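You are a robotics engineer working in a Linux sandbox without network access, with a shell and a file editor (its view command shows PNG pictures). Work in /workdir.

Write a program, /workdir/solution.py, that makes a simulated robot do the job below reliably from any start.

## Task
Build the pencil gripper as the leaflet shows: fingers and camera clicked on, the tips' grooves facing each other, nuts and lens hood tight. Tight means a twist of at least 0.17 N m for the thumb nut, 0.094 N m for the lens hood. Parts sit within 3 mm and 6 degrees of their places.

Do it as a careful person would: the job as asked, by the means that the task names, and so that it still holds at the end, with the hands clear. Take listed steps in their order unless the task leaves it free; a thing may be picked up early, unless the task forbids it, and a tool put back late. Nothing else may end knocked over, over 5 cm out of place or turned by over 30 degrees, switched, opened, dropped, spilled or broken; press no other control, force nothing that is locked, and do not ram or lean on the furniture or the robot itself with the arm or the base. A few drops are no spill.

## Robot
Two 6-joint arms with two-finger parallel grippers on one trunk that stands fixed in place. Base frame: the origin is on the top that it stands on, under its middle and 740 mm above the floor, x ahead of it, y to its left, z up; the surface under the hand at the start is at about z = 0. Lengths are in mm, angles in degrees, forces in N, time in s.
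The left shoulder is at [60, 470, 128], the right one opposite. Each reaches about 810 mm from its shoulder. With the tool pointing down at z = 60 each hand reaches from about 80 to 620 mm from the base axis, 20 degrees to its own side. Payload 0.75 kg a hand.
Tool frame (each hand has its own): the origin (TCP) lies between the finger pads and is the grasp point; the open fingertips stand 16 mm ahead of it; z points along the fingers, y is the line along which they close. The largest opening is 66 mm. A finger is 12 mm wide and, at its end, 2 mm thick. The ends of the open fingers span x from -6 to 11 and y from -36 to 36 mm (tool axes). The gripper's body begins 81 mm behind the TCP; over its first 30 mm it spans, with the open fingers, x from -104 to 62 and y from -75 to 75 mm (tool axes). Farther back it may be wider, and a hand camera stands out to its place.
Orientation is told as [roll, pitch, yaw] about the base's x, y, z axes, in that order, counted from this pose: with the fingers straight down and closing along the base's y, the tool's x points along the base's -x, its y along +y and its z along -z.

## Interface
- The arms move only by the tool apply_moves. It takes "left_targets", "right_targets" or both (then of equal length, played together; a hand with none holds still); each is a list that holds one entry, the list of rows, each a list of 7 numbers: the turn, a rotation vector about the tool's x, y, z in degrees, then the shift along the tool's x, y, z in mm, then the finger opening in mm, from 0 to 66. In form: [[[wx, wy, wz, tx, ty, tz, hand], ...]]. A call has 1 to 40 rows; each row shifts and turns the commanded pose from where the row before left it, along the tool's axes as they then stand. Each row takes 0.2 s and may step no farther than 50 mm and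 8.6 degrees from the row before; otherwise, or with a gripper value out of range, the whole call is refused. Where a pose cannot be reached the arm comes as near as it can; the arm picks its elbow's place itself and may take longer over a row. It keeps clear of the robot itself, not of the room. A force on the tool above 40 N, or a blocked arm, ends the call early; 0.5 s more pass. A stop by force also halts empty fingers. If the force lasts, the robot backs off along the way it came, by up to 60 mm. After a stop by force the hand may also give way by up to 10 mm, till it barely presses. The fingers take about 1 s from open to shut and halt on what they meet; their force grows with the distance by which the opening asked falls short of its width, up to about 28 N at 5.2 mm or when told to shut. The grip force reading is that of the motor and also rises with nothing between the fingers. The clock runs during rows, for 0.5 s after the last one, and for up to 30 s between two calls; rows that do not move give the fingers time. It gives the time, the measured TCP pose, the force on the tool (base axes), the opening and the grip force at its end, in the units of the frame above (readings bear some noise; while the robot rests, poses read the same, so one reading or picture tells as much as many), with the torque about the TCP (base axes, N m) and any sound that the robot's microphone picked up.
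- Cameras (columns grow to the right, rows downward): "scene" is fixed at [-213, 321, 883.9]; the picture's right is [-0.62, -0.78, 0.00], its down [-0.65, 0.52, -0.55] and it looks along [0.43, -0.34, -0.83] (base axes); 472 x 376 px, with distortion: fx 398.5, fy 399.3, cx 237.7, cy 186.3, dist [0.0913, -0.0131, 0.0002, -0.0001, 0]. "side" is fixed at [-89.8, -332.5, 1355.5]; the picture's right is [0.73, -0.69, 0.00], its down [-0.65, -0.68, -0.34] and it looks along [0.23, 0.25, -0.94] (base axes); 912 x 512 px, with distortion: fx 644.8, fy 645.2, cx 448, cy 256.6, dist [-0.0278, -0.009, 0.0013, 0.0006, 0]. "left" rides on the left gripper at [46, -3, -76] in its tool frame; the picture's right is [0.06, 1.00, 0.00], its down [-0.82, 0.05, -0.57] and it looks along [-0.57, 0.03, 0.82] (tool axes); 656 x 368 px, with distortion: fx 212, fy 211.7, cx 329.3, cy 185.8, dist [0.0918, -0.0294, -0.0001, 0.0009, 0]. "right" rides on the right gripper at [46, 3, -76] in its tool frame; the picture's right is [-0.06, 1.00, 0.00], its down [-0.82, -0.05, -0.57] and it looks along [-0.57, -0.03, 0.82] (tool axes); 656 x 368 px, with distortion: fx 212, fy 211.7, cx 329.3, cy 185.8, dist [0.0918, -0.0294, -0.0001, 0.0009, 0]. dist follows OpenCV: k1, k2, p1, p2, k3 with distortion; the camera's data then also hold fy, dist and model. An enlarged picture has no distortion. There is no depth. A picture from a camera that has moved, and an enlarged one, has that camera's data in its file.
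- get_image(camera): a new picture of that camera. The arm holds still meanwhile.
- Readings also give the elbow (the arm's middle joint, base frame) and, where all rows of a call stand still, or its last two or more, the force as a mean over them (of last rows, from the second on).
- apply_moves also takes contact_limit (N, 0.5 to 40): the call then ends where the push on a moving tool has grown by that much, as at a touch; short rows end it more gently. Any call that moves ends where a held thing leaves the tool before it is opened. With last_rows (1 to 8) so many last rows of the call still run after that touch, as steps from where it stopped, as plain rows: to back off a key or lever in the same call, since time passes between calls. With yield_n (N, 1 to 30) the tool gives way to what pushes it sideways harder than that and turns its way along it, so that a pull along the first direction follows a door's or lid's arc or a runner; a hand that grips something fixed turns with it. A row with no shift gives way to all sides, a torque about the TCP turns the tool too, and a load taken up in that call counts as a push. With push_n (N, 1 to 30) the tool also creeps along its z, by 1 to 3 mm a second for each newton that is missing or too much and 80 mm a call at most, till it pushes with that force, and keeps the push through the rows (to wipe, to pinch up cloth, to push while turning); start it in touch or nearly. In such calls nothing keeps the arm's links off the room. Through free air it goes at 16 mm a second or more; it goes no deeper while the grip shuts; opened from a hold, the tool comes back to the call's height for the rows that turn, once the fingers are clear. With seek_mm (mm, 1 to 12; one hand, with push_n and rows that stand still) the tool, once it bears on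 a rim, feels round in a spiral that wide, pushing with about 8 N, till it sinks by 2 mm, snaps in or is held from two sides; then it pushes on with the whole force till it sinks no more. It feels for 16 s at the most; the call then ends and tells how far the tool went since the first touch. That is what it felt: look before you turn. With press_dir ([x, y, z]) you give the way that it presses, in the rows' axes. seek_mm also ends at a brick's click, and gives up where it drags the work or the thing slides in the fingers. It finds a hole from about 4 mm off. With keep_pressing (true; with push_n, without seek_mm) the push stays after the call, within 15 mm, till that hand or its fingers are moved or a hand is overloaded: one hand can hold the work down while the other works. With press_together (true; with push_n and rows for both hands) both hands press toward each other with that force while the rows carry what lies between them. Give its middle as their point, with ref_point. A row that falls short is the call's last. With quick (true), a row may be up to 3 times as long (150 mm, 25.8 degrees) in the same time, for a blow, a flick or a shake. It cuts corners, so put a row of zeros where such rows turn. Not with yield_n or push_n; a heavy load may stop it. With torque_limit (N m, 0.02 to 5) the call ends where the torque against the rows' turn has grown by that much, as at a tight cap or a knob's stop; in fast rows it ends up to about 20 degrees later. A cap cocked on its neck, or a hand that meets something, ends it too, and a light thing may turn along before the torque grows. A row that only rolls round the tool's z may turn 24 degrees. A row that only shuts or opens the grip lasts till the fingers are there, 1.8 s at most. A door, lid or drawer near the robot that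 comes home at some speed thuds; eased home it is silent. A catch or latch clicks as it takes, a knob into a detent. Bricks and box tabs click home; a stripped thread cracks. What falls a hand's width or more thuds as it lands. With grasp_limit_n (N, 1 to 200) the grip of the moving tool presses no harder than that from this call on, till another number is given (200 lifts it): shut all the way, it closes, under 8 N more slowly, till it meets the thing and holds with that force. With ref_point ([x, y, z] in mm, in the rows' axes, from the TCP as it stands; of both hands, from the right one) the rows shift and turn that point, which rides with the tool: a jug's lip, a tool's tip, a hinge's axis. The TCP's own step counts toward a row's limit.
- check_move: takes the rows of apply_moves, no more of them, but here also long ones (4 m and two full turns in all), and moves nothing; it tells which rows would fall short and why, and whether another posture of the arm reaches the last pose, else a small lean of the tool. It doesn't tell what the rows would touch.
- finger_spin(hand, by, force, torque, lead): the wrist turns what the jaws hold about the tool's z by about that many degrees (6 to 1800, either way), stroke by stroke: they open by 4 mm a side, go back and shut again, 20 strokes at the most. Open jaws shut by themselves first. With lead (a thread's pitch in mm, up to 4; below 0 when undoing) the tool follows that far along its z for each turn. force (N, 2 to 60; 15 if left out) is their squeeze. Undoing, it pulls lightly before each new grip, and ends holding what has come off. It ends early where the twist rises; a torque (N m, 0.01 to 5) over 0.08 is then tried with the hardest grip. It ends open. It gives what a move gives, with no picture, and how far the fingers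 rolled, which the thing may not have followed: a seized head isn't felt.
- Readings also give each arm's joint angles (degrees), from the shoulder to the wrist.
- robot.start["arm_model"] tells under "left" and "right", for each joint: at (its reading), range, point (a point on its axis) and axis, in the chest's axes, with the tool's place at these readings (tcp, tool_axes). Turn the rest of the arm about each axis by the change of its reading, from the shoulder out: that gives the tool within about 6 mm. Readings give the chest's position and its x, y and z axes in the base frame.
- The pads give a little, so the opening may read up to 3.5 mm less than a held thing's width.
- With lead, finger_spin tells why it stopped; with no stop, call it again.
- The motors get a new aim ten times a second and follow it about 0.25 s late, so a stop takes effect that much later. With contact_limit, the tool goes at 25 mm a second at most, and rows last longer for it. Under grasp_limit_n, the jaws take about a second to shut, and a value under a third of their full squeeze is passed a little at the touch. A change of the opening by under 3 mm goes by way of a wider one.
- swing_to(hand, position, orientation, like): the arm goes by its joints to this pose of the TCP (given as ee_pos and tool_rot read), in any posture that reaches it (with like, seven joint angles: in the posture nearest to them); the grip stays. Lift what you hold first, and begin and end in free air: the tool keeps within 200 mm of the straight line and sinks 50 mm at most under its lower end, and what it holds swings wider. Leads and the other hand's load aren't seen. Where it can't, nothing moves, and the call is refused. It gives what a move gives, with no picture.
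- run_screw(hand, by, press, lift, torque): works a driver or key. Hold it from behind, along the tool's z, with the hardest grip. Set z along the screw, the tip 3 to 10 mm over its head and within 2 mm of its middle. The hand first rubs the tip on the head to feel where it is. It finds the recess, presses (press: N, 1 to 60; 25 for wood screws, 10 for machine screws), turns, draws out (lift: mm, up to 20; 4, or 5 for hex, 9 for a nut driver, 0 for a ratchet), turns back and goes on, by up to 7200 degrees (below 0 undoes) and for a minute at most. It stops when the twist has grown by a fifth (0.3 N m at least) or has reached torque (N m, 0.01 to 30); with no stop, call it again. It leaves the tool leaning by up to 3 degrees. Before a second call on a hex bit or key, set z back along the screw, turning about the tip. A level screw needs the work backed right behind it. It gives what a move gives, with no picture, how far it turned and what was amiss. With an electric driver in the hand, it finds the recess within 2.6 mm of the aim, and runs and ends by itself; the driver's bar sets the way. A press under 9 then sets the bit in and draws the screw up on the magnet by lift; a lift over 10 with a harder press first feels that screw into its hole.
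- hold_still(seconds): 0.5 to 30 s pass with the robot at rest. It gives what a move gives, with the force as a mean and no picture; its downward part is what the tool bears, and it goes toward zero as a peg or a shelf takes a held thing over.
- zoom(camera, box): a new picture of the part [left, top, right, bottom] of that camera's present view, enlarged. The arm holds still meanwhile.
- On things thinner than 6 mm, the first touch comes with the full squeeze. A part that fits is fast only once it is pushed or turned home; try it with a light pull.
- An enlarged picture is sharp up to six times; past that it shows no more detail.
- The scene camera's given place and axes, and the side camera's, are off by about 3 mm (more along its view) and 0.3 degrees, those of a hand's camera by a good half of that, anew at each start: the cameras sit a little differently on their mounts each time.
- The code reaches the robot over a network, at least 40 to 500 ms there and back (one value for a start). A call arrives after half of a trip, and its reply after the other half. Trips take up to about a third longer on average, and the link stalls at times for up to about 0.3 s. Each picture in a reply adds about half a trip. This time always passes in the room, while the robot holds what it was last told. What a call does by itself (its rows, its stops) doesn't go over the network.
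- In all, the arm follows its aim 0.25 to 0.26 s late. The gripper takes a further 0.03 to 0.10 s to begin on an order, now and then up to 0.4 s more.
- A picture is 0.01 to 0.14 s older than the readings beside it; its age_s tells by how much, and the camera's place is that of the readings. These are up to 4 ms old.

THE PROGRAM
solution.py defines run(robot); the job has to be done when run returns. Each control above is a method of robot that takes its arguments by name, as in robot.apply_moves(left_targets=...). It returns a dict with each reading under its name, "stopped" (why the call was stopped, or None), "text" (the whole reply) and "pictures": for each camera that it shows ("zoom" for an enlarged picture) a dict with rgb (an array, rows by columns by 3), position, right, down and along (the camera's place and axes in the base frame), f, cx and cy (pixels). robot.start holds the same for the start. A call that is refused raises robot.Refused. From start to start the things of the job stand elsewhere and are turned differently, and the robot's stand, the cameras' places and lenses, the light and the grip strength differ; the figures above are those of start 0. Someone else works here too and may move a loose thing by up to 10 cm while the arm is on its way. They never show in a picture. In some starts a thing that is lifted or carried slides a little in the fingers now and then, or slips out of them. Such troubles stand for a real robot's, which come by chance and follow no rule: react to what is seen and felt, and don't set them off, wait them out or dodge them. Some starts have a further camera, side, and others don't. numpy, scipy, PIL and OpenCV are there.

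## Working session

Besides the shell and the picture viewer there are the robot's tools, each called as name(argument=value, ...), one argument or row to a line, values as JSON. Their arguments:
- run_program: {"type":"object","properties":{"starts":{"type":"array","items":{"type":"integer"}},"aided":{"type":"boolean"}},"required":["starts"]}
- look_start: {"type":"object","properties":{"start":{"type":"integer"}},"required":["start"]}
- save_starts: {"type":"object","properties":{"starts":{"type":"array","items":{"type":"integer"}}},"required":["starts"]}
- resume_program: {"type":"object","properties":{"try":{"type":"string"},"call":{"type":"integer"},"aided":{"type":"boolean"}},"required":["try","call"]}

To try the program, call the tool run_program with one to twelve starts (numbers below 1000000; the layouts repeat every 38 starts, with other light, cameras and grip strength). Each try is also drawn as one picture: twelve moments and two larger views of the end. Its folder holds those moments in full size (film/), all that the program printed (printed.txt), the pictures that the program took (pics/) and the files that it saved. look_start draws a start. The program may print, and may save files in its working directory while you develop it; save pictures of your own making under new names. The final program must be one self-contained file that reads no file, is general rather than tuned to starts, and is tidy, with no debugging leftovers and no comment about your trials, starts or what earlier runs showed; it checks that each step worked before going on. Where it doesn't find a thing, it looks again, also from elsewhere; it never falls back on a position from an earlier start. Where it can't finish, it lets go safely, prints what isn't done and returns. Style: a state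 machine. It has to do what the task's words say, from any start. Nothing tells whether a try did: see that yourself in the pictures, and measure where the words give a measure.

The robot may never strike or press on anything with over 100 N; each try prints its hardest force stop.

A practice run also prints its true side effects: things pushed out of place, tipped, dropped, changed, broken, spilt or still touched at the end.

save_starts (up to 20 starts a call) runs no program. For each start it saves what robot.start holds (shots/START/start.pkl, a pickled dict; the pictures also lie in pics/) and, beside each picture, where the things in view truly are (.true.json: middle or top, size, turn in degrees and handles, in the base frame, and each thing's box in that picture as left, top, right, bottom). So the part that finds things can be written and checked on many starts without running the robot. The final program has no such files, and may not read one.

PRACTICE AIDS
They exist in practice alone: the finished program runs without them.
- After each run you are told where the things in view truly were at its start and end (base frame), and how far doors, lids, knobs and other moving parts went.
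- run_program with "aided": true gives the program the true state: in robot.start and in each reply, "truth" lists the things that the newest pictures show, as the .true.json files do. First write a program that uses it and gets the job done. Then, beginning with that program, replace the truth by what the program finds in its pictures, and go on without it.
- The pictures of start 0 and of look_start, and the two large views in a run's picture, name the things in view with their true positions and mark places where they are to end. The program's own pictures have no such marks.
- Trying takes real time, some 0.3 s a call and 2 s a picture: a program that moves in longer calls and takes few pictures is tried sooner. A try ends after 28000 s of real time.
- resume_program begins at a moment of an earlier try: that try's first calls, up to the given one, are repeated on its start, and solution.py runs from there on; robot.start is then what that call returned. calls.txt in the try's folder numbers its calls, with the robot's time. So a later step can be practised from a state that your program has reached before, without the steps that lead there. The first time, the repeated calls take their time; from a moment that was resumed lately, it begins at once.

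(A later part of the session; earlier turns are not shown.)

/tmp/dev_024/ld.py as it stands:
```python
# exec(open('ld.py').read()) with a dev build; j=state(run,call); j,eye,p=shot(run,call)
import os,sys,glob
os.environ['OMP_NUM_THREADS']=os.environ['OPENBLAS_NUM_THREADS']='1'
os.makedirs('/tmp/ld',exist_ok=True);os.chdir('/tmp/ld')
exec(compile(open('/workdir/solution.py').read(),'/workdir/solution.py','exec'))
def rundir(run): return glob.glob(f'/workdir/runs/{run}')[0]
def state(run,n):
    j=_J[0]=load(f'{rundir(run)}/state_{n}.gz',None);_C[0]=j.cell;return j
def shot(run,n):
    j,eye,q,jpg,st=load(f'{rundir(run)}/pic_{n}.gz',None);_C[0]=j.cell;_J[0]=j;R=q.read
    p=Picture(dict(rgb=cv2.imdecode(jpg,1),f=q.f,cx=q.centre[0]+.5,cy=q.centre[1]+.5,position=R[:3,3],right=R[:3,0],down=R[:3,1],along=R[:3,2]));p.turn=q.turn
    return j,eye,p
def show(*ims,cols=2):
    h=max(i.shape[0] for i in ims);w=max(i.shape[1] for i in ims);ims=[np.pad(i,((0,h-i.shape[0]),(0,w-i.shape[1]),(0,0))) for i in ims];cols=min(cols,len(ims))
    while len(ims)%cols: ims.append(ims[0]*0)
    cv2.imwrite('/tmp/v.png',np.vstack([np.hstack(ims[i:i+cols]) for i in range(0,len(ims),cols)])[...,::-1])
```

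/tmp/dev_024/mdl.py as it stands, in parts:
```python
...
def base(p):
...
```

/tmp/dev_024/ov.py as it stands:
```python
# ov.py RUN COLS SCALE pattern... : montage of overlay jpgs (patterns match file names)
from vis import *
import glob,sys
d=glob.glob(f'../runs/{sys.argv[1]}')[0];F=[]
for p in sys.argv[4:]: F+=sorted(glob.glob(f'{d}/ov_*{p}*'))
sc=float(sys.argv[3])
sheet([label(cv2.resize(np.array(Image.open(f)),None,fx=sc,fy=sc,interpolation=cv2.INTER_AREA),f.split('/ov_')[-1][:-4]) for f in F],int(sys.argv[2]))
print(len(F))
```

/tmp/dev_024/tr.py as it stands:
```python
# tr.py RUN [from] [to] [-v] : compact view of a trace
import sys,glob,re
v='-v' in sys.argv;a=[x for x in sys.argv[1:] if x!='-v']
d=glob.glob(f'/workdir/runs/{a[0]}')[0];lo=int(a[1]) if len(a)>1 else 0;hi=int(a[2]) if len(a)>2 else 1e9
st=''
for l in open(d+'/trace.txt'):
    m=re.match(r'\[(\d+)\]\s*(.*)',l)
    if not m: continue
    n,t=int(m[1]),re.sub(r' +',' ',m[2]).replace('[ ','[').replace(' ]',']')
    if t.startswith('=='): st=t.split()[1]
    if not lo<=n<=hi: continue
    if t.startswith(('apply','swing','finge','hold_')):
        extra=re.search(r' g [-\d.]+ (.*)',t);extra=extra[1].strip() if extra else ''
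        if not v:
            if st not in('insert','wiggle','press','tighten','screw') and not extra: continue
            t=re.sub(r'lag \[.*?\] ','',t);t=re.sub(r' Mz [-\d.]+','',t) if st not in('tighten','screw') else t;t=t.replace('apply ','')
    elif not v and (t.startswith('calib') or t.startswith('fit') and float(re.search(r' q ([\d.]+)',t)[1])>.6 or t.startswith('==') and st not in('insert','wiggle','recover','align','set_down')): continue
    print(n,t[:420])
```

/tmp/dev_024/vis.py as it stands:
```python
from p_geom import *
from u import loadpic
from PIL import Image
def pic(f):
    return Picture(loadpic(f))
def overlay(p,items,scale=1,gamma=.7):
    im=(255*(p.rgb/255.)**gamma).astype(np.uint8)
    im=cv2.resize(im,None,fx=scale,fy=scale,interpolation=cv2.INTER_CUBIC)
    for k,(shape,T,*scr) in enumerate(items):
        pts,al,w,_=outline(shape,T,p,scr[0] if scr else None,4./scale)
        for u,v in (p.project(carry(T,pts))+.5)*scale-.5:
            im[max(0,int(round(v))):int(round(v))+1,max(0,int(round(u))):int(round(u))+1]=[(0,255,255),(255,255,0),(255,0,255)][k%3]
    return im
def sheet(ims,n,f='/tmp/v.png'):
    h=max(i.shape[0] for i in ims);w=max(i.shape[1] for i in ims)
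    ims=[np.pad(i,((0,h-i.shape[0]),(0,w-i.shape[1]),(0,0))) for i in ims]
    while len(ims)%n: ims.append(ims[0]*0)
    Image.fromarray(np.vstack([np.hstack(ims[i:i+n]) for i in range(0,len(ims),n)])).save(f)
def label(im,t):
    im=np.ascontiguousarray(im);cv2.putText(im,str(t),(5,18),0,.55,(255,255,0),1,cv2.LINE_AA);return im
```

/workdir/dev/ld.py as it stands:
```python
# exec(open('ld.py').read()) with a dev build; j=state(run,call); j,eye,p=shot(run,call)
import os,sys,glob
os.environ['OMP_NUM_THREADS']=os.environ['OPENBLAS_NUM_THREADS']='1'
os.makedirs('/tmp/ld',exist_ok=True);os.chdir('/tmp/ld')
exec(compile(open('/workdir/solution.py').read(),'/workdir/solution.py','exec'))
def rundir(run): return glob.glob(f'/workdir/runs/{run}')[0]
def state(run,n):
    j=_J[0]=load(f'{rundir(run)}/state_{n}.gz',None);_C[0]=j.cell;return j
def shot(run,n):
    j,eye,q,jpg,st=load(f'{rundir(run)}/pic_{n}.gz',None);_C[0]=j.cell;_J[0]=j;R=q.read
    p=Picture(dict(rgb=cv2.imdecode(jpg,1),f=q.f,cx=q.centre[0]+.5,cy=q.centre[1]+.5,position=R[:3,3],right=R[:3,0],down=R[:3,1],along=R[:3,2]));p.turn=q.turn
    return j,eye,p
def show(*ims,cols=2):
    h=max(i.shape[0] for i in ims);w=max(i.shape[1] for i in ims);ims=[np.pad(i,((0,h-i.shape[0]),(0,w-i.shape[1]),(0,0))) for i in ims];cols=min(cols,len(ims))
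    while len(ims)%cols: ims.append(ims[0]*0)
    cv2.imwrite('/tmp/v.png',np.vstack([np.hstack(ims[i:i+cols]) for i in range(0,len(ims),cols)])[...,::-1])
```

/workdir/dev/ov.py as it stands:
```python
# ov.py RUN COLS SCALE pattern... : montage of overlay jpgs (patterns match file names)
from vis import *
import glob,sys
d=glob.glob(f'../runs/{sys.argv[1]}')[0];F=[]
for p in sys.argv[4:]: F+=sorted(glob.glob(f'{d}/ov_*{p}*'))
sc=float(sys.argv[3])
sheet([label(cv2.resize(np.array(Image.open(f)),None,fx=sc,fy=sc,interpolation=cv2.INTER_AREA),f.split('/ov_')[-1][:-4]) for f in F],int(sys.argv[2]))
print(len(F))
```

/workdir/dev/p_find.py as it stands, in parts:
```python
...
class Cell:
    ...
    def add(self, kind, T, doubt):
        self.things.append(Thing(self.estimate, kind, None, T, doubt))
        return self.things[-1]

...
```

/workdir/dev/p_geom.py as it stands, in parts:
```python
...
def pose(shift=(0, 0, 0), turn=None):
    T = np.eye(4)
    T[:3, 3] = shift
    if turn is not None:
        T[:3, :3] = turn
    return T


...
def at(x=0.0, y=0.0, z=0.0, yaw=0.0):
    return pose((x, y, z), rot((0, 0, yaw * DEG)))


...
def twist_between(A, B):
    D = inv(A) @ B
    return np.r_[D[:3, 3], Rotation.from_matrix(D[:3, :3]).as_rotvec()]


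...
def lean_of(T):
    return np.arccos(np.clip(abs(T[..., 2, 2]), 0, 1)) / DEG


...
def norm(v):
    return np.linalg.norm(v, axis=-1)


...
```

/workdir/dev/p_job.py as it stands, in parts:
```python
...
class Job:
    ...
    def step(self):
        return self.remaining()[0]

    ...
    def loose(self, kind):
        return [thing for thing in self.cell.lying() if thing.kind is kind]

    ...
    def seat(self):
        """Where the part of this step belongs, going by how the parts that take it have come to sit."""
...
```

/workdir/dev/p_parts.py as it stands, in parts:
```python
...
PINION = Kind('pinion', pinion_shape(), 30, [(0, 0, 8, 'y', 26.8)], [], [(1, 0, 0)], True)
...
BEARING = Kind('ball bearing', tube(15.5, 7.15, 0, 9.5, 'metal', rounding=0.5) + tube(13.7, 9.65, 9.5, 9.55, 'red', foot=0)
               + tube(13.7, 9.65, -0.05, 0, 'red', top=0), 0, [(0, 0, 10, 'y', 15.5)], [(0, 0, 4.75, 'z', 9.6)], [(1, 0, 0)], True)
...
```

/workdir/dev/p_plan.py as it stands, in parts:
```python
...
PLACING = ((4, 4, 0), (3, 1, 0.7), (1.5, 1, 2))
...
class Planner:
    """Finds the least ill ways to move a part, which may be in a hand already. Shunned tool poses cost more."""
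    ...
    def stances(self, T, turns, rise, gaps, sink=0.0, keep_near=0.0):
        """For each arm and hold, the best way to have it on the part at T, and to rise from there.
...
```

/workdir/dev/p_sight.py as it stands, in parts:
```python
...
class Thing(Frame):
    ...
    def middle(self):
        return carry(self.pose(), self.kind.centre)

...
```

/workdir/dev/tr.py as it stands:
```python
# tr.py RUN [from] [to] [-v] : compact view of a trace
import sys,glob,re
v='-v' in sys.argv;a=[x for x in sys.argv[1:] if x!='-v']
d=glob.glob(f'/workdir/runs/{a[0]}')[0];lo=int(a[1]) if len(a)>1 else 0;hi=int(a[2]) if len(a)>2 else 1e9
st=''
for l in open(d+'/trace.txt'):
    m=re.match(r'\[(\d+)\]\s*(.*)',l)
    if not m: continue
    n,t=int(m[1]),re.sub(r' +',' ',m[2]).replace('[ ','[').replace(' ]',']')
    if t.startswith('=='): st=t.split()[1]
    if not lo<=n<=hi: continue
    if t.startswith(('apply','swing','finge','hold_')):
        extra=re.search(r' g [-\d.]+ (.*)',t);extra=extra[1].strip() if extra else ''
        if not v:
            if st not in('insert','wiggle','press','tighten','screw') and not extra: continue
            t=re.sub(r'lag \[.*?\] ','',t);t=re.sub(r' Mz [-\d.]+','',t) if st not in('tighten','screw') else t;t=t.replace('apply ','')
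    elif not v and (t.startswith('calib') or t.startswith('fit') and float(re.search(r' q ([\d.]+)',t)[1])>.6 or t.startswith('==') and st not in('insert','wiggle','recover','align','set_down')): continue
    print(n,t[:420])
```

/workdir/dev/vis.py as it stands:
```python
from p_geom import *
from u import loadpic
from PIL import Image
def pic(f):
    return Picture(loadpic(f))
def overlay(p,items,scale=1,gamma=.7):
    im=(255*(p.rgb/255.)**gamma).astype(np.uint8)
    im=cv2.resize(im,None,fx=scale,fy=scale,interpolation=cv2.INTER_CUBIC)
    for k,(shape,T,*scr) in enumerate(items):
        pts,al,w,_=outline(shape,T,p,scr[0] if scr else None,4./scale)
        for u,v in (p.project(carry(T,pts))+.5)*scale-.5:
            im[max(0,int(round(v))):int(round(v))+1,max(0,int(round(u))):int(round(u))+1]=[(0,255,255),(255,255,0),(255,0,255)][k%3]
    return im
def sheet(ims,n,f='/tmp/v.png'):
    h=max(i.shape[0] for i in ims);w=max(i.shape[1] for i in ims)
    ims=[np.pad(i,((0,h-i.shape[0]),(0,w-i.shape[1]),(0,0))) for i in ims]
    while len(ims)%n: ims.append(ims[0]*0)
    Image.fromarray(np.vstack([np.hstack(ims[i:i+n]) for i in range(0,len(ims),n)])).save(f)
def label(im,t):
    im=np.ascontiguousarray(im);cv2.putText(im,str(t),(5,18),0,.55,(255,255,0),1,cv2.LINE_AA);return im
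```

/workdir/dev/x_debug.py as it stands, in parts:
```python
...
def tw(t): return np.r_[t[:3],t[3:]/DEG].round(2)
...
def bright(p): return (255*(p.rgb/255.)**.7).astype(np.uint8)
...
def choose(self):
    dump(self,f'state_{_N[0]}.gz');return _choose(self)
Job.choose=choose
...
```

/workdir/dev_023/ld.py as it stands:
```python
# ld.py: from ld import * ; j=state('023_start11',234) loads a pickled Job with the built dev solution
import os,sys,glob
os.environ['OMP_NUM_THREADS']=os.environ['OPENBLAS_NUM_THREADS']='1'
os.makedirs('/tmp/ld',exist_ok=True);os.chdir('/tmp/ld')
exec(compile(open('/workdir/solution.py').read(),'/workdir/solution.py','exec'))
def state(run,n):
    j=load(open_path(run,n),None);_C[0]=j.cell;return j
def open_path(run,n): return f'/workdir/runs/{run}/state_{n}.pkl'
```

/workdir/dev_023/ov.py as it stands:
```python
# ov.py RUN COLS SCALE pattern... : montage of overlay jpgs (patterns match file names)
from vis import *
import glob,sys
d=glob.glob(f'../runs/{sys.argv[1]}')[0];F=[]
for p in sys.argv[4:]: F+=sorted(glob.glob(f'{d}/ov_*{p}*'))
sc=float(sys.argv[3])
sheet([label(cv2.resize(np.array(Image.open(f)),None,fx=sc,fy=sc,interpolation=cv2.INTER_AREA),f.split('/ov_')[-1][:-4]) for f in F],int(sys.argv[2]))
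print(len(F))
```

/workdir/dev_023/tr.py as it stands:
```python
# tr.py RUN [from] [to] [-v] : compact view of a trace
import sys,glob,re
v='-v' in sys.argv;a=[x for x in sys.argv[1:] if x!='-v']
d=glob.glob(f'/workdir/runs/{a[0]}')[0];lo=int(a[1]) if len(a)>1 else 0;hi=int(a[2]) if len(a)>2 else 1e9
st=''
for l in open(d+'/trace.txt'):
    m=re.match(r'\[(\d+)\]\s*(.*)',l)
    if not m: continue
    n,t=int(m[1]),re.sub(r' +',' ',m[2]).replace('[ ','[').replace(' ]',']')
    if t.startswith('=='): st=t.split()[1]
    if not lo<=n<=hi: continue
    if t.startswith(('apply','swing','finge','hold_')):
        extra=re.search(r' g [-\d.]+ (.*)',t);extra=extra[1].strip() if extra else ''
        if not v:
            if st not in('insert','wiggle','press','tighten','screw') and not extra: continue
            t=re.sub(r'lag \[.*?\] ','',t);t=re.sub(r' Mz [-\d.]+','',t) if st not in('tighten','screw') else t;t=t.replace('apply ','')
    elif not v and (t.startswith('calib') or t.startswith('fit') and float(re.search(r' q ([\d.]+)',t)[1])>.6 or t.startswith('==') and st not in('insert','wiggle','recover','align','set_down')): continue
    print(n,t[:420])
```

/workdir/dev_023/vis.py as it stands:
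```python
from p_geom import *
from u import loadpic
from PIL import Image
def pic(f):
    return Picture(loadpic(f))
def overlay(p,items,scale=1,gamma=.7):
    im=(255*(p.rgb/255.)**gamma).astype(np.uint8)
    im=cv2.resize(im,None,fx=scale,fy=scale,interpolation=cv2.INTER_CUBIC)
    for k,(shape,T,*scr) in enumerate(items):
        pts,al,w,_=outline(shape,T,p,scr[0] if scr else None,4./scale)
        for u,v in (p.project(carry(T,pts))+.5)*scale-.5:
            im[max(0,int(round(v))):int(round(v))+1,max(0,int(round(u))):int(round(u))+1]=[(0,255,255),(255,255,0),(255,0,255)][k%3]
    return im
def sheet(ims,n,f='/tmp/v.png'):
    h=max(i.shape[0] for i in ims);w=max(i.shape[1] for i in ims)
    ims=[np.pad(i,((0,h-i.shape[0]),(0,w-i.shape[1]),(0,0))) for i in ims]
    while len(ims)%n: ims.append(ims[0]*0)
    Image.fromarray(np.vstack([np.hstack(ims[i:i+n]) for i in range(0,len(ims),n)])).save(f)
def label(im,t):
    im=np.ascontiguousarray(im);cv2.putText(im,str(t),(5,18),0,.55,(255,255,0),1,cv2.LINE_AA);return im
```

View /tmp/v.png

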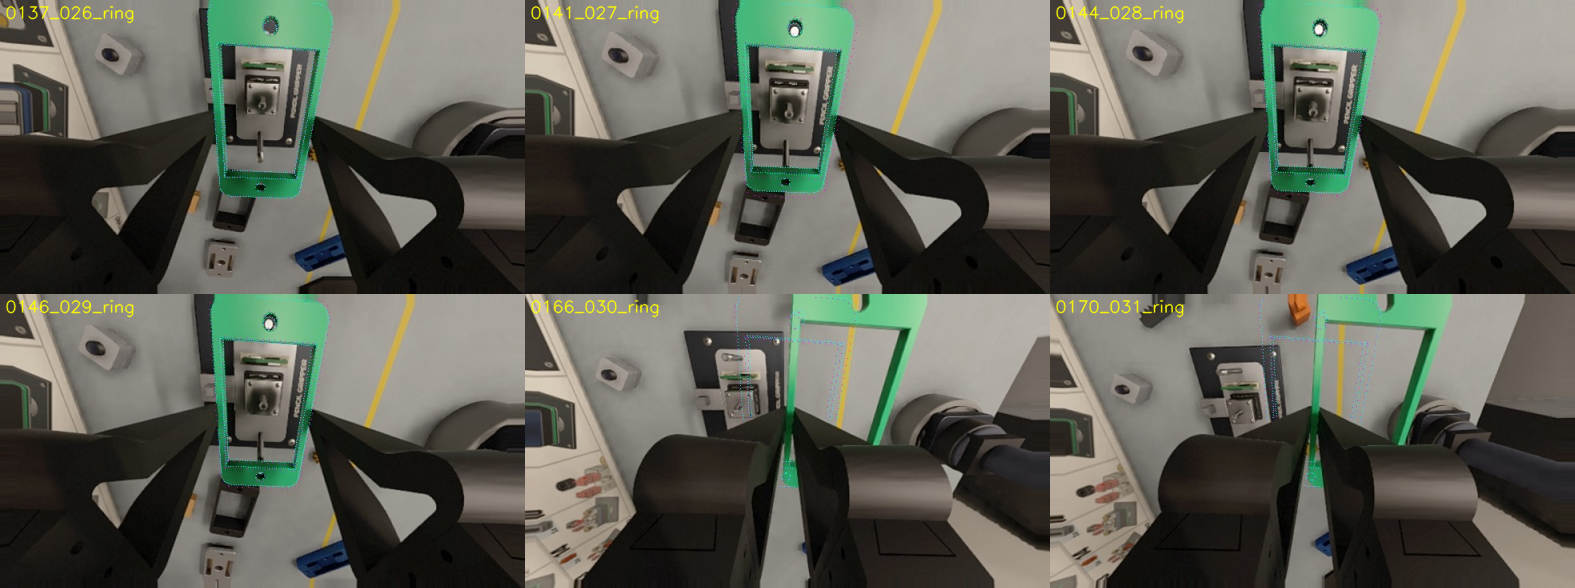

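```bash
cd /workdir/dev; python tr.py 025_start26 360 402 | cut -c1-200 | head -40; echo; python tr.py 025_start23 232 275 | cut -c1-200 | head -40; grep "things" ../runs/025_start26/trace.txt | head -1 | cut -c1-700
```

```text
360 plan right camera [278. -217. 0.] tilt 0 cost -2.4 lean 0 w 28.0 open 42 42 yaw 132 RELAY [165. 75. 0.]
369 == set_down 9 cpu 123
374 == recover 9 cpu 123 no way was found to take the ball bearing to its seat
379 SIGHTED ball bearing lay 0 [257. -159. 5.] up [0. -0. 1.] score 0.64 q 0.87
379 SIGHTED ball bearing lay 1 [345. -97. 7.] up [-0.98 -0. -0.21] score 0.61 q 0.62
379 guesses 5s [([228.0, -51.0, 65.0], 0.75), ([257.0, -159.0, -1.0], 0.68), ([235.0, -77.0, 92.0], 0.52)]
381 SIGHTED ball bearing lay 1 [226. -59. 8.] up [-1. 0.01 0.02] score 0.54 q 0.57
381 things [('bearing', 230, -59, 0.54)]
381 == recover 9 cpu 133 no way was found to take the ball bearing to its seat
385 SIGHTED ball bearing lay 0 [256. -159. 5.] up [-0. 0. 1.] score 0.64 q 0.79
385 SIGHTED ball bearing lay 1 [158. 13. 8.] up [-1. 0.01 0.1] score 0.55 q 0.57
385 guesses 3s [([258.0, -161.0, -4.0], 0.62), ([229.0, -50.0, 84.0], 0.54), ([228.0, -51.0, 17.0], 0.4)]
387 SIGHTED ball bearing lay None [256. -159. 2.] up [-0.03 0.01 1.] score 0.75 q 0.77
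387 things [('bearing', 256, -159, 0.75)]
387 == recover 9 cpu 141 no way was found to take the ball bearing to its seat
391 SIGHTED ball bearing lay 0 [256. -159. 5.] up [0. -0. 1.] score 0.64 q 0.86
391 guesses 4s [([227.0, -68.0, 58.0], 0.76), ([257.0, -159.0, -3.0], 0.66), ([235.0, -81.0, 112.0], 0.62)]
393 SIGHTED ball bearing lay 1 [226. -67. 8.] up [-1. -0. -0.03] score 0.72 q 0.78
393 things [('bearing', 231, -67, 0.72)]
393 == recover 9 cpu 150 no way was found to take the ball bearing to its seat
397 SIGHTED ball bearing lay 0 [256. -159. 5.] up [-0. 0. 1.] score 0.64 q 0.76
397 SIGHTED ball bearing lay 1 [158. 12. 8.] up [-1. -0.01 0.1] score 0.52 q 0.62
397 guesses 3s [([224.0, -60.0, 47.0], 0.67), ([259.0, -162.0, -8.0], 0.63), ([228.0, -62.0, 89.0], 0.53)]
399 SIGHTED ball bearing lay 1 [226. -65. 8.] up [-1. 0.01 -0.01] score 0.52 q 0.55
399 things [('bearing', 221, -64, 0.52)]
399 == recover 9 cpu 158 no way was found to take the ball bearing to its seat

235 guesses 1s []
240 guesses 3s [([460.0, -123.0, 8.0], 0.48)]
242 SIGHTED pinion lay None [462. -123. 5.] up [0.01 -0.18 0.98] score 0.86 q 0.86
242 things [('pinion', 462, -122, 0.86)]
242 == recover 5 cpu 118 no way was found to take the pinion to its seat
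246 guesses 2s [([461.0, -123.0, 4.0], 0.8)]
248 SIGHTED pinion lay None [462. -123. 5.] up [-0.01 0.18 0.98] score 0.86 q 0.86
248 things [('pinion', 462, -122, 0.86)]
248 == recover 5 cpu 123 no way was found to take the pinion to its seat
252 guesses 2s [([461.0, -124.0, 5.0], 0.78)]
254 SIGHTED pinion lay 0 [461. -124. 5.] up [-0. -0. 1.] score 0.81 q 0.81
254 things [('pinion', 461, -123, 0.81)]
254 == recover 5 cpu 127 no way was found to take the pinion to its seat
258 guesses 2s [([462.0, -123.0, 3.0], 0.8)]
263 guesses 1s []
268 guesses 3s []
272 guesses 0s []
[48]    things [('shell', 290, 150, 0.83), ('cover', 344, 299, 0.75), ('base', 269, -47, 0.86), ('nut', 399, -28, 0.89), ('board', 406, 134, 0.79), ('motor', 440, 54, 0.71), ('tip', 376, -90, 0.78), ('nut', 446, -46, 0.85), ('guide', 126, 309, 0.77), ('ring', 173, 104, 0.76), ('pinion', 153, -39, 0.82), ('jaw', 346, -428, 0.83), ('hood', 276, -348, 0.91), ('camera', 277, -216, 0.89), ('post', 326, -235, 0.72), ('bearing', 255, -157, 0.54), ('jaw', 405, -172, 0.82), ('finger', 393, -241, 0.77), ('tip', 440, -225, 0.67), ('finger', 198, -161, 0.67)]
```

```bash
cd /workdir/dev; cat > /tmp/a.py <<'E'
exec(open('/workdir/dev/ld.py').read())
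ims=[]
def dbg(run,n):
    j=state(run,n);parts=j.loose(j.step.kind)
    for part in parts:
        pl=Planner(j.cell,j.shunned,part)
        print(run,n,part.pose()[:3,3],lean_of(part.pose()),part.propped,'takes',len(pl.takes),'direct',len(pl.stances(j.seat(),part.kind.turns,j.step.entry+6,PLACING,j.step.sink)))
        print([(t.kind.name,t.middle().round(),t.propped) for t in j.cell.things if norm((t.middle()-part.middle())[:2])<130 and t.parent is None])
        ter=pl.terrain;x,y=(part.middle()[:2]-ter.CORNER).astype(int);m=ter.maps[1][x-110:x+110,y-110:y+110][::-1,::-1]
        im=cv2.resize(cv2.applyColorMap(np.clip(m*3,0,255).astype(np.uint8),cv2.COLORMAP_JET)[...,::-1],None,fx=1.6,fy=1.6,interpolation=0);cv2.circle(im,(176,176),12,(255,255,255));ims.append(im)
print(sorted(int(f.split('_')[-1][:-3]) for f in glob.glob(rundir('025_start26')+'/state_*')))
print(sorted(int(f.split('_')[-1][:-3]) for f in glob.glob(rundir('025_start23')+'/state_*')))
for n in (356,374): 
    try: dbg('025_start26',n)
    except Exception as e: print(e)
for n in (242,254): dbg('025_start23',n)
show(*ims,cols=4)
E
python /tmp/a.py; python tr.py 025_start23 205 235 | cut -c1-200 | head -20;  python tr.py 025_start23 272 300 | cut -c1-200 | head
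```

```text
[48, 57, 92, 115, 142, 172, 204, 232, 259, 287, 334, 357, 374, 381, 387, 393, 399]
[48, 57, 85, 109, 145, 172, 199, 242, 248, 254, 304, 343, 395, 437, 466, 496, 593, 713, 745, 779, 817, 848, 866, 901, 924, 942, 1101]
[Errno 2] No such file or directory: '/workdir/runs/025_start26/state_356.gz'
207 guesses 1s []
211 guesses 1s []
215 guesses 2s []
220 guesses 2s [([365.0, 267.0, 36.0], 0.31)]
225 guesses 2s []
230 guesses 2s [([359.0, -425.0, 19.0], 0.35)]
235 guesses 1s []
272 guesses 0s []
276 guesses 2s [([463.0, -122.0, 1.0], 0.48)]
280 SIGHTED pinion lay 1 [459. -125. 13.] up [-1. -0.07 -0.] score 0.46 q 0.47
280 guesses 2s [([461.0, -123.0, 3.0], 0.78), ([360.0, -423.0, 24.0], 0.39)]
284 guesses 0s [([459.0, -123.0, 11.0], 0.38)]
289 guesses 2s []
294 guesses 0s []
299 guesses 0s []Traceback (most recent call last):
  File "/tmp/a.py", line 17, in <module>
    show(*ims,cols=4)
    ~~~~^^^^^^^^^^^^^
  File "<string>", line 14, in show
ValueError: max() iterable argument is empty
```

View /tmp/v.png

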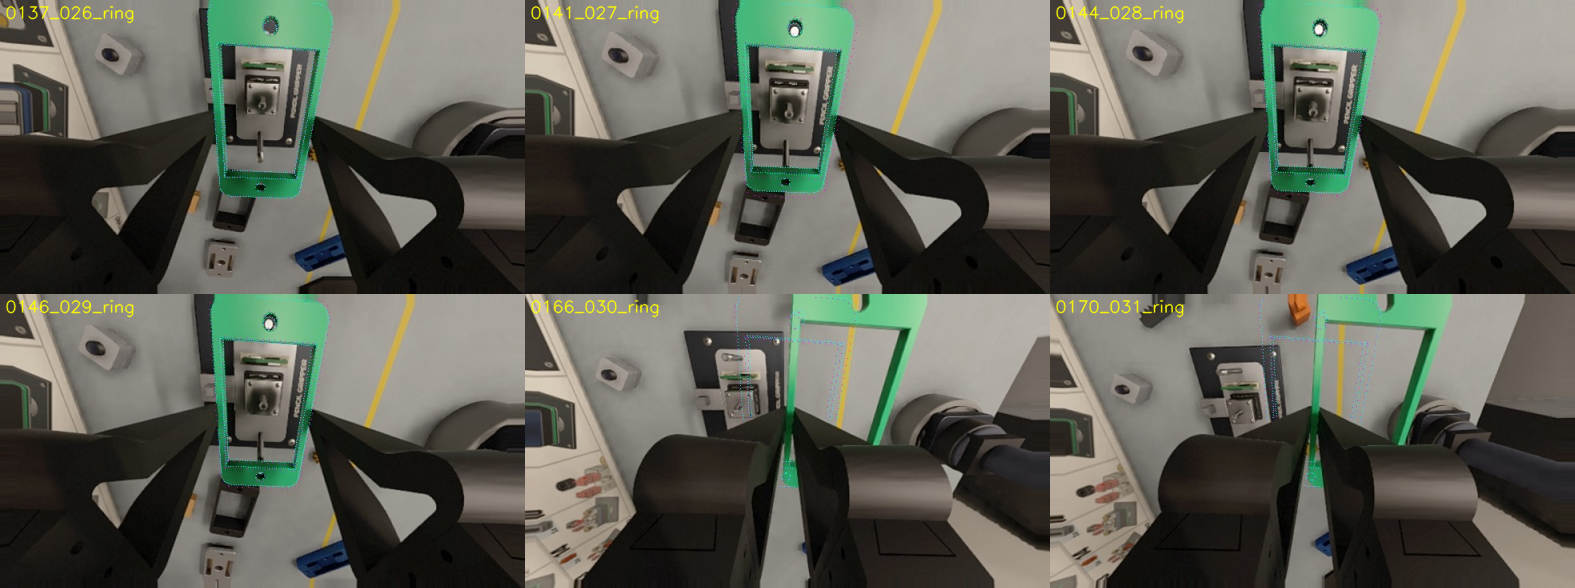

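```bash
cd /workdir/dev; sed -i "s/dump(self,f'state_{_N\[0\]}.gz');return _choose(self)/f=f'state_{_N[0]}.gz';os.path.exists(f) or dump(self,f);return _choose(self)/" x_debug.py; cat > /tmp/a.py <<'E'
exec(open('/workdir/dev/ld.py').read())
ims=[]
def dbg(j,part):
        pl=Planner(j.cell,j.shunned,part)
        print(part.pose()[:3,3],lean_of(part.pose()),part.propped,'takes',len(pl.takes),'direct',len(pl.stances(j.seat(),part.kind.turns,j.step.entry+6,PLACING,j.step.sink)))
        print([(t.kind.name,t.middle().round(),t.propped) for t in j.cell.things if norm((t.middle()-part.middle())[:2])<130 and t.parent is None])
        ter=pl.terrain;x,y=(part.middle()[:2]-ter.CORNER).astype(int);m=ter.maps[1][x-110:x+110,y-110:y+110][::-1,::-1]
        im=cv2.resize(cv2.applyColorMap(np.clip(m*3,0,255).astype(np.uint8),cv2.COLORMAP_JET)[...,::-1],None,fx=1.6,fy=1.6,interpolation=0);cv2.circle(im,(176,176),12,(255,255,255));ims.append(im)
        return pl
j=state('025_start26',357);pl=dbg(j,j.loose(BEARING)[0])
for s,p in j.mounted.items(): print(p.kind.name,tw(twist_between(s.seat,p.local)))
x,y=(j.base.pose()[:2,3]-pl.terrain.CORNER).astype(int);m=pl.terrain.maps[1][x-55:x+55,y-55:y+55][::-1,::-1]
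ims.append(cv2.resize(cv2.applyColorMap(np.clip((m-60)*6,0,255).astype(np.uint8),cv2.COLORMAP_JET)[...,::-1],None,fx=3.2,fy=3.2,interpolation=0))
j,eye,p=shot('025_start23',254);part=j.cell.add(PINION,at(461,-123),0);dbg(j,part)
ims.append(cv2.resize(bright(p),(627,352)))
show(*ims,cols=4)
E
python /tmp/a.py; grep "things" ../runs/025_start23/trace.txt | head -1 | cut -c1-700
```

```text
[ 256.63 -158.5     0.  ] 0.0025420388794985863 False takes 19 direct 0
[('base', array([278., -48.,  47.]), False), ('camera', array([ 278., -217.,   15.]), False), ('camera post', array([ 327., -236.,   25.]), False), ('ball bearing', array([ 257., -158.,    5.]), False)]
driver board [0.13 0.05 0.11 0.29 0.32 0.18]
motor [ 0.63  0.31 -0.68 -0.28  0.68 -0.53]
light ring [ 0.29  0.32  0.92 -0.21 -0.01  0.08]
motor shell [ 0.03 -0.17  0.03  0.63  0.33 -0.2 ]
jaw guide [ 0.24  3.47 -0.09  0.32 -0.13 -0.52]
pinion [ 0.46  0.61  0.49  0.08  0.31 -0.74]
toothed jaw [ 0.59  0.6   0.18 -0.21 -0.   -0.06]
toothed jaw [ 0.27 -0.93  0.46 -0.2   0.06 -0.15]
slotted cover [-0.34 -0.22  0.92 -0.43 -0.57  0.17]
[ 461. -123.    0.] 0.0 False takes 0 direct 19
[('gripper finger', array([388., -20.,  26.]), False), ('pinion', array([ 461., -123.,    5.]), False)]
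[48]    things [('base', 268, 100, 0.79), ('guide', 289, 253, 0.84), ('ring', 196, 314, 0.92), ('cover', 344, 416, 0.74), ('bearing', 272, -60, 0.75), ('tip', 229, -23, 0.8), ('board', 377, 282, 0.95), ('motor', 396, 90, 0.78), ('finger', 387, -22, 0.78), ('tip', 409, 33, 0.74), ('camera', 176, 22, 0.84), ('shell', 34, 177, 0.7), ('nut', 318, -198, 0.82), ('finger', 232, -98, 0.73), ('hood', 427, -283, 0.91), ('post', 378, -269, 0.81), ('jaw', 206, -232, 0.75), ('jaw', 22, -137, 0.8), ('nut', 108, -43, 0.82)]
```

View /tmp/v.png

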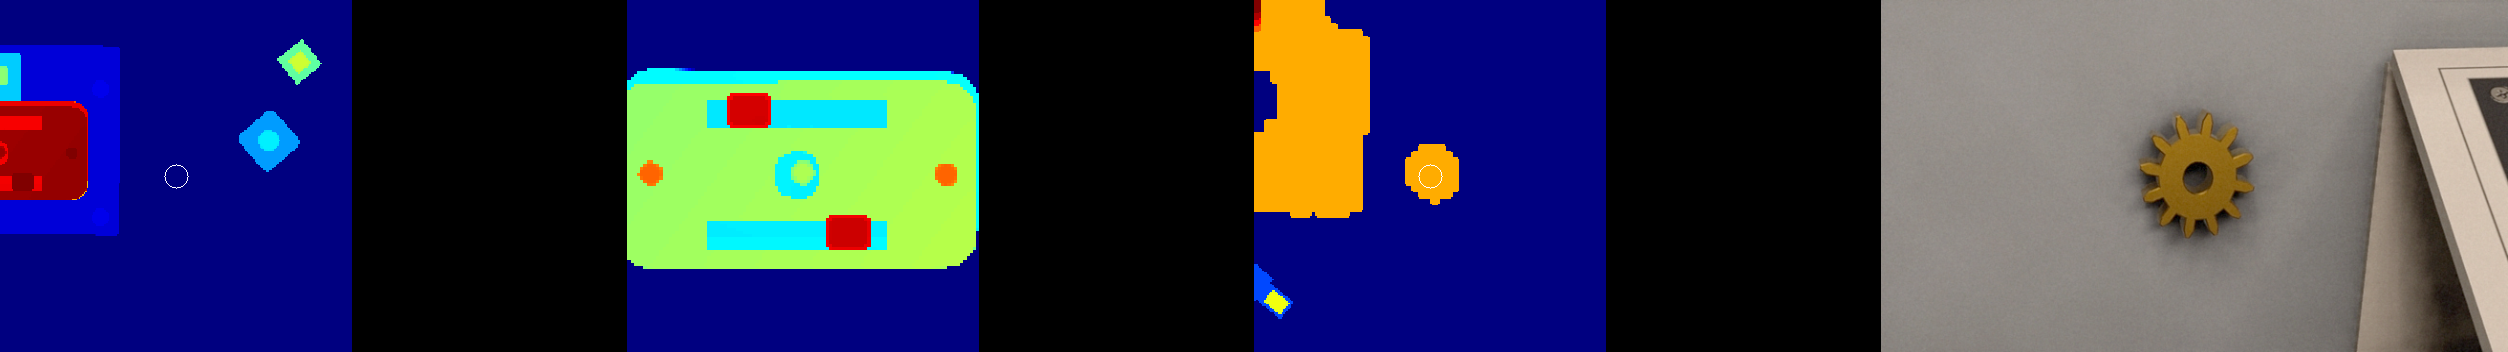

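```bash
cd /workdir/dev; python tr.py 025_start28 672 830 | cut -c1-170 | grep -v "^[0-9]* [lr] [0-9]" | head -90
```

```text
673 plan right grooved tip [171. -211. 0.] tilt 0 cost 3.1 lean 24 w 18.3 open 32.3 26.3 yaw 87 
682 fit right gripper finger q 0.52 n 21 f 319 moved [2.05 0.03 -1. -0.01 -0.38 -0.53] 
682 == align 14 cpu 166
686 fit right gripper finger q 0.57 n 60 f 795 moved [2.4 -0.42 -2.67 -0.44 -0.33 -0.06] 
688 == insert 14 cpu 167
688 part vs seat [-0.73 -1.77 15.7 0.2 -0.03 0.06] in hand [-0.34 0.03 -0.38 0.3 -0.86 0.05]
689 == wiggle 14 cpu 167 2.0
691 == wiggle 14 cpu 167 3.0
694 part vs seat [-1.6 -1.82 -2.82 -0.04 -0.22 0.42] in hand [-0.34 0.03 -0.38 0.3 -0.86 0.05]
695 part vs seat [-1.41 -1.56 -6.14 0.01 -0.13 0.38] in hand [-0.34 0.03 -0.38 0.3 -0.86 0.05]
700 part vs seat [-1.42 -5.37 -4.09 -0.45 -0.85 0.97] in hand [-0.34 0.03 -0.38 0.3 -0.86 0.05]
705 proof 0.11
707 fit right base q 0.00 n 0 f 815 moved [1.57 -3.29 -1.21 -0.4 -0.21 -0.] 
707 proof 0.13
709 proof 0.15
709 == recover 14 cpu 171 the grooved tip is not fast in its seat
714 guesses 7s [([312.0, 78.0, 97.0], 0.62), ([329.0, -201.0, 31.0], 0.34)]
716 SIGHTED grooved tip lay None [313. 78. 100.] up [0.05 -0. 1.] score 0.78 q 0.85
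716 things [('tip', 332, -226, 0.79), ('tip', 312, 77, 0.78)]
716 plan right grooved tip [333. -226. -0.] tilt 0 cost 3.5 lean 24 w 18.3 open 32.3 26.3 yaw 4 
720 plan right grooved tip [333. -226. 0.] tilt 0 cost 3.0 lean 24 w 18.3 open 32.3 26.3 yaw 4 
729 fit right gripper finger q 0.60 n 31 f 316 moved [-0.28 0.15 0.49 0.09 0.04 -0.05] 
729 == align 14 cpu 186
740 == insert 14 cpu 186
740 part vs seat [-1.45 -1.32 16.04 -0.27 0.25 0.13] in hand [0.08 -0.05 0.59 0.25 -1. -0.02]
741 == wiggle 14 cpu 186 2.0
744 part vs seat [-1.91 -2.12 -1.55 0.1 0.26 0.39] in hand [0.08 -0.05 0.59 0.25 -1. -0.02]
745 part vs seat [-1.67 -2.03 -5.67 0.01 0.2 0.28] in hand [0.08 -0.05 0.59 0.25 -1. -0.02]
750 part vs seat [-1.7 -5.6 -5.35 -0.72 0.19 0.88] in hand [0.08 -0.05 0.59 0.25 -1. -0.02]
755 proof 0.66
757 LOOSE fit grooved tip [-6.45 -6.2 -11.79 -1.41 0.21 3.08]
757 proof 0.63
759 LOOSE fit grooved tip [-4.64 -6.57 -9.05 0.4 -0.21 2.06]
759 proof 0.70
759 == recover 14 cpu 189 the grooved tip is not fast in its seat
759 plan left grooved tip [312. 74. 120.] tilt 3 cost 1.7 lean 0 w 14.7 open 28.7 22.7 yaw 3 
763 plan left grooved tip [309. 75. 116.] tilt 1 cost 2.3 lean 0 w 14.6 open 22.6 22.6 yaw 3 
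774 == recover 14 cpu 191 the way up was stopped
782 LOOSE fit grooved tip [-6.87 -2.42 -11.41 11.22 1.5 3.39]
782 proof 0.56
784 LOOSE fit grooved tip [-5.89 -6.67 -8.53 0.16 -0.11 3.3]
784 proof 0.71
786 LOOSE fit grooved tip [-2.3 -5.47 3.01 4.44 -16.6 3.27]
786 proof 0.51
786 == recover 14 cpu 195 the grooved tip is not fast in its seat
788 fit left base q 0.57 n 276 f 984 moved [-0.18 -0.18 0.07 -0.02 -0.02 -0.03] 
788 LOOSE fit ball bearing [3.22 2.3 -6.53 0.5 -10.69 14.82]
788 proof 0.50
788 fit left ball bearing q 0.49 n 577 f 984 moved [3.22 2.3 -6.53 0.5 -10.69 14.82] 
790 proof 0.00
790 plan left grooved tip [312. 70. 125.] tilt 17 cost 2.4 lean 0 w 14.7 open 28.7 22.7 yaw 4 
793 plan left grooved tip [312. 70. 125.] tilt 18 cost 2.0 lean 0 w 14.6 open 24.6 22.6 yaw 6 
804 == recover 14 cpu 217 the way up was stopped
812 proof 0.16
814 proof 0.37
814 fit left grooved tip q 0.53 n 811 f 783 moved [5.45 -2.11 -3.27 -0.46 2.91 0.23] 
816 LOOSE fit grooved tip [-3.78 -2.4 -11.08 9.36 -12.78 -0.76]
816 proof 0.12
816 == recover 14 cpu 223 the grooved tip is not fast in its seat
816 plan left grooved tip [315. 63. 120.] tilt 2 cost 1.0 lean 0 w 18.3 open 28.3 26.3 yaw -89 
818 == recover 14 cpu 224 the grooved tip is not where it was
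825 guesses 8s [([342.0, 245.0, 21.0], 0.86)]
827 SIGHTED grooved tip lay None [346. 252. 23.] up [1. 0.01 0.01] score 0.79 q 0.87
827 things [('tip', 313, 77, 0.78), ('tip', 338, 239, 0.79)]
827 plan left grooved tip [339. 239. 23.] tilt 90 cost 8.1 lean 40 w 18.3 open 32.3 32.3 yaw 60 RELAY [215. 0. 0.]
830 plan left grooved tip [339. 239. 22.] tilt 90 cost 7.6 lean 40 w 18.3 open 32.3 32.3 yaw 61 RELAY [215. 0. 0.]
```

```bash
cd /workdir/dev; grep "MOUNTED\|fit .* gripper finger\|fit .* toothed jaw" ../runs/025_start28/trace.txt | awk -F'[][]' '$2>590 && $2<760' | sed 's/  */ /g' | cut -c1-170;  python ov.py 025_start28 4 0.75 '06[456]*finger' 0682_ 0686_ 0757_ 0759_
```

```text
[603] MOUNTED thumb nut [ 0.06 -0.18 -0.39 -0.24 -0.25 -0.04] base [315.86 51. 0.01] -89.79
[606] fit right gripper finger q 0.84 n 1116 f 744 moved [ 0.03 -0.12 0.1 0.33 0.05 0.08] 
[615] fit right gripper finger q 0.80 n 984 f 659 moved [ 0.15 0.01 1.33 -0.1 -0.17 -0.24] 
[617] fit right gripper finger q 0.74 n 290 f 212 moved [ 0.26 -0.29 1.26 0.03 -1.8 -0.1 ] 
[617] fit right toothed jaw q 0.00 n 0 f 212 moved [ 2.68 -0.04 -3.22 -0.05 -0.24 0.11] 
[623] fit right gripper finger q 0.83 n 1104 f 750 moved [-0.11 -0.34 0.87 -0.09 0.98 -0.09] 
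[623] fit right toothed jaw q 0.00 n 0 f 750 moved [0. 0. 0. 0. 0. 0.] 
[633] fit right gripper finger q 0.85 n 1134 f 803 moved [-2.45 0.42 0.68 0.19 0.06 -0.02] 
[633] MOUNTED gripper finger [-0.52 0.74 0.35 0.1 -0.02 0.17] base [315.88 51.08 0.01] -89.77
[637] fit left gripper finger q 0.81 n 1240 f 589 moved [ 0.6 -0.15 1.37 0.18 -0.1 -0.39] 
[644] fit left gripper finger q 0.78 n 1140 f 501 moved [ 0.22 -0.21 1.21 0.07 -0.06 -0.05] 
[647] fit left gripper finger q 0.73 n 471 f 212 moved [ 0.19 -0.04 1.26 -0.15 0.12 0.12] 
[647] fit left toothed jaw q 0.83 n 75 f 212 moved [ 0.14 0.07 -0.01 -0.06 0.08 -0.17] 
[656] fit left gripper finger q 0.74 n 1260 f 557 moved [ 0.16 -0.02 0.74 -0.1 0.01 0.05] 
[656] fit left toothed jaw q 0.78 n 127 f 557 moved [ 0.46 0.21 0.42 0.12 0.03 -0.5 ] 
[669] fit left gripper finger q 0.80 n 1302 f 624 moved [1.83 0.7 1.54 0. 0.06 0.18] 
[669] MOUNTED gripper finger [ 0.5 -0.1 0.84 -0.1 0.09 0.35] base [315.93 51.13 0.01] -89.77
[682] fit right gripper finger q 0.52 n 21 f 319 moved [ 2.05 0.03 -1. -0.01 -0.38 -0.53] 
[686] fit right gripper finger q 0.57 n 60 f 795 moved [ 2.4 -0.42 -2.67 -0.44 -0.33 -0.06] 
[729] fit right gripper finger q 0.60 n 31 f 316 moved [-0.28 0.15 0.49 0.09 0.04 -0.05] 
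[738] fit right gripper finger q 0.70 n 84 f 788 moved [-0.41 -0.64 -2.54 -0.58 -0.03 0.39] 
12
```

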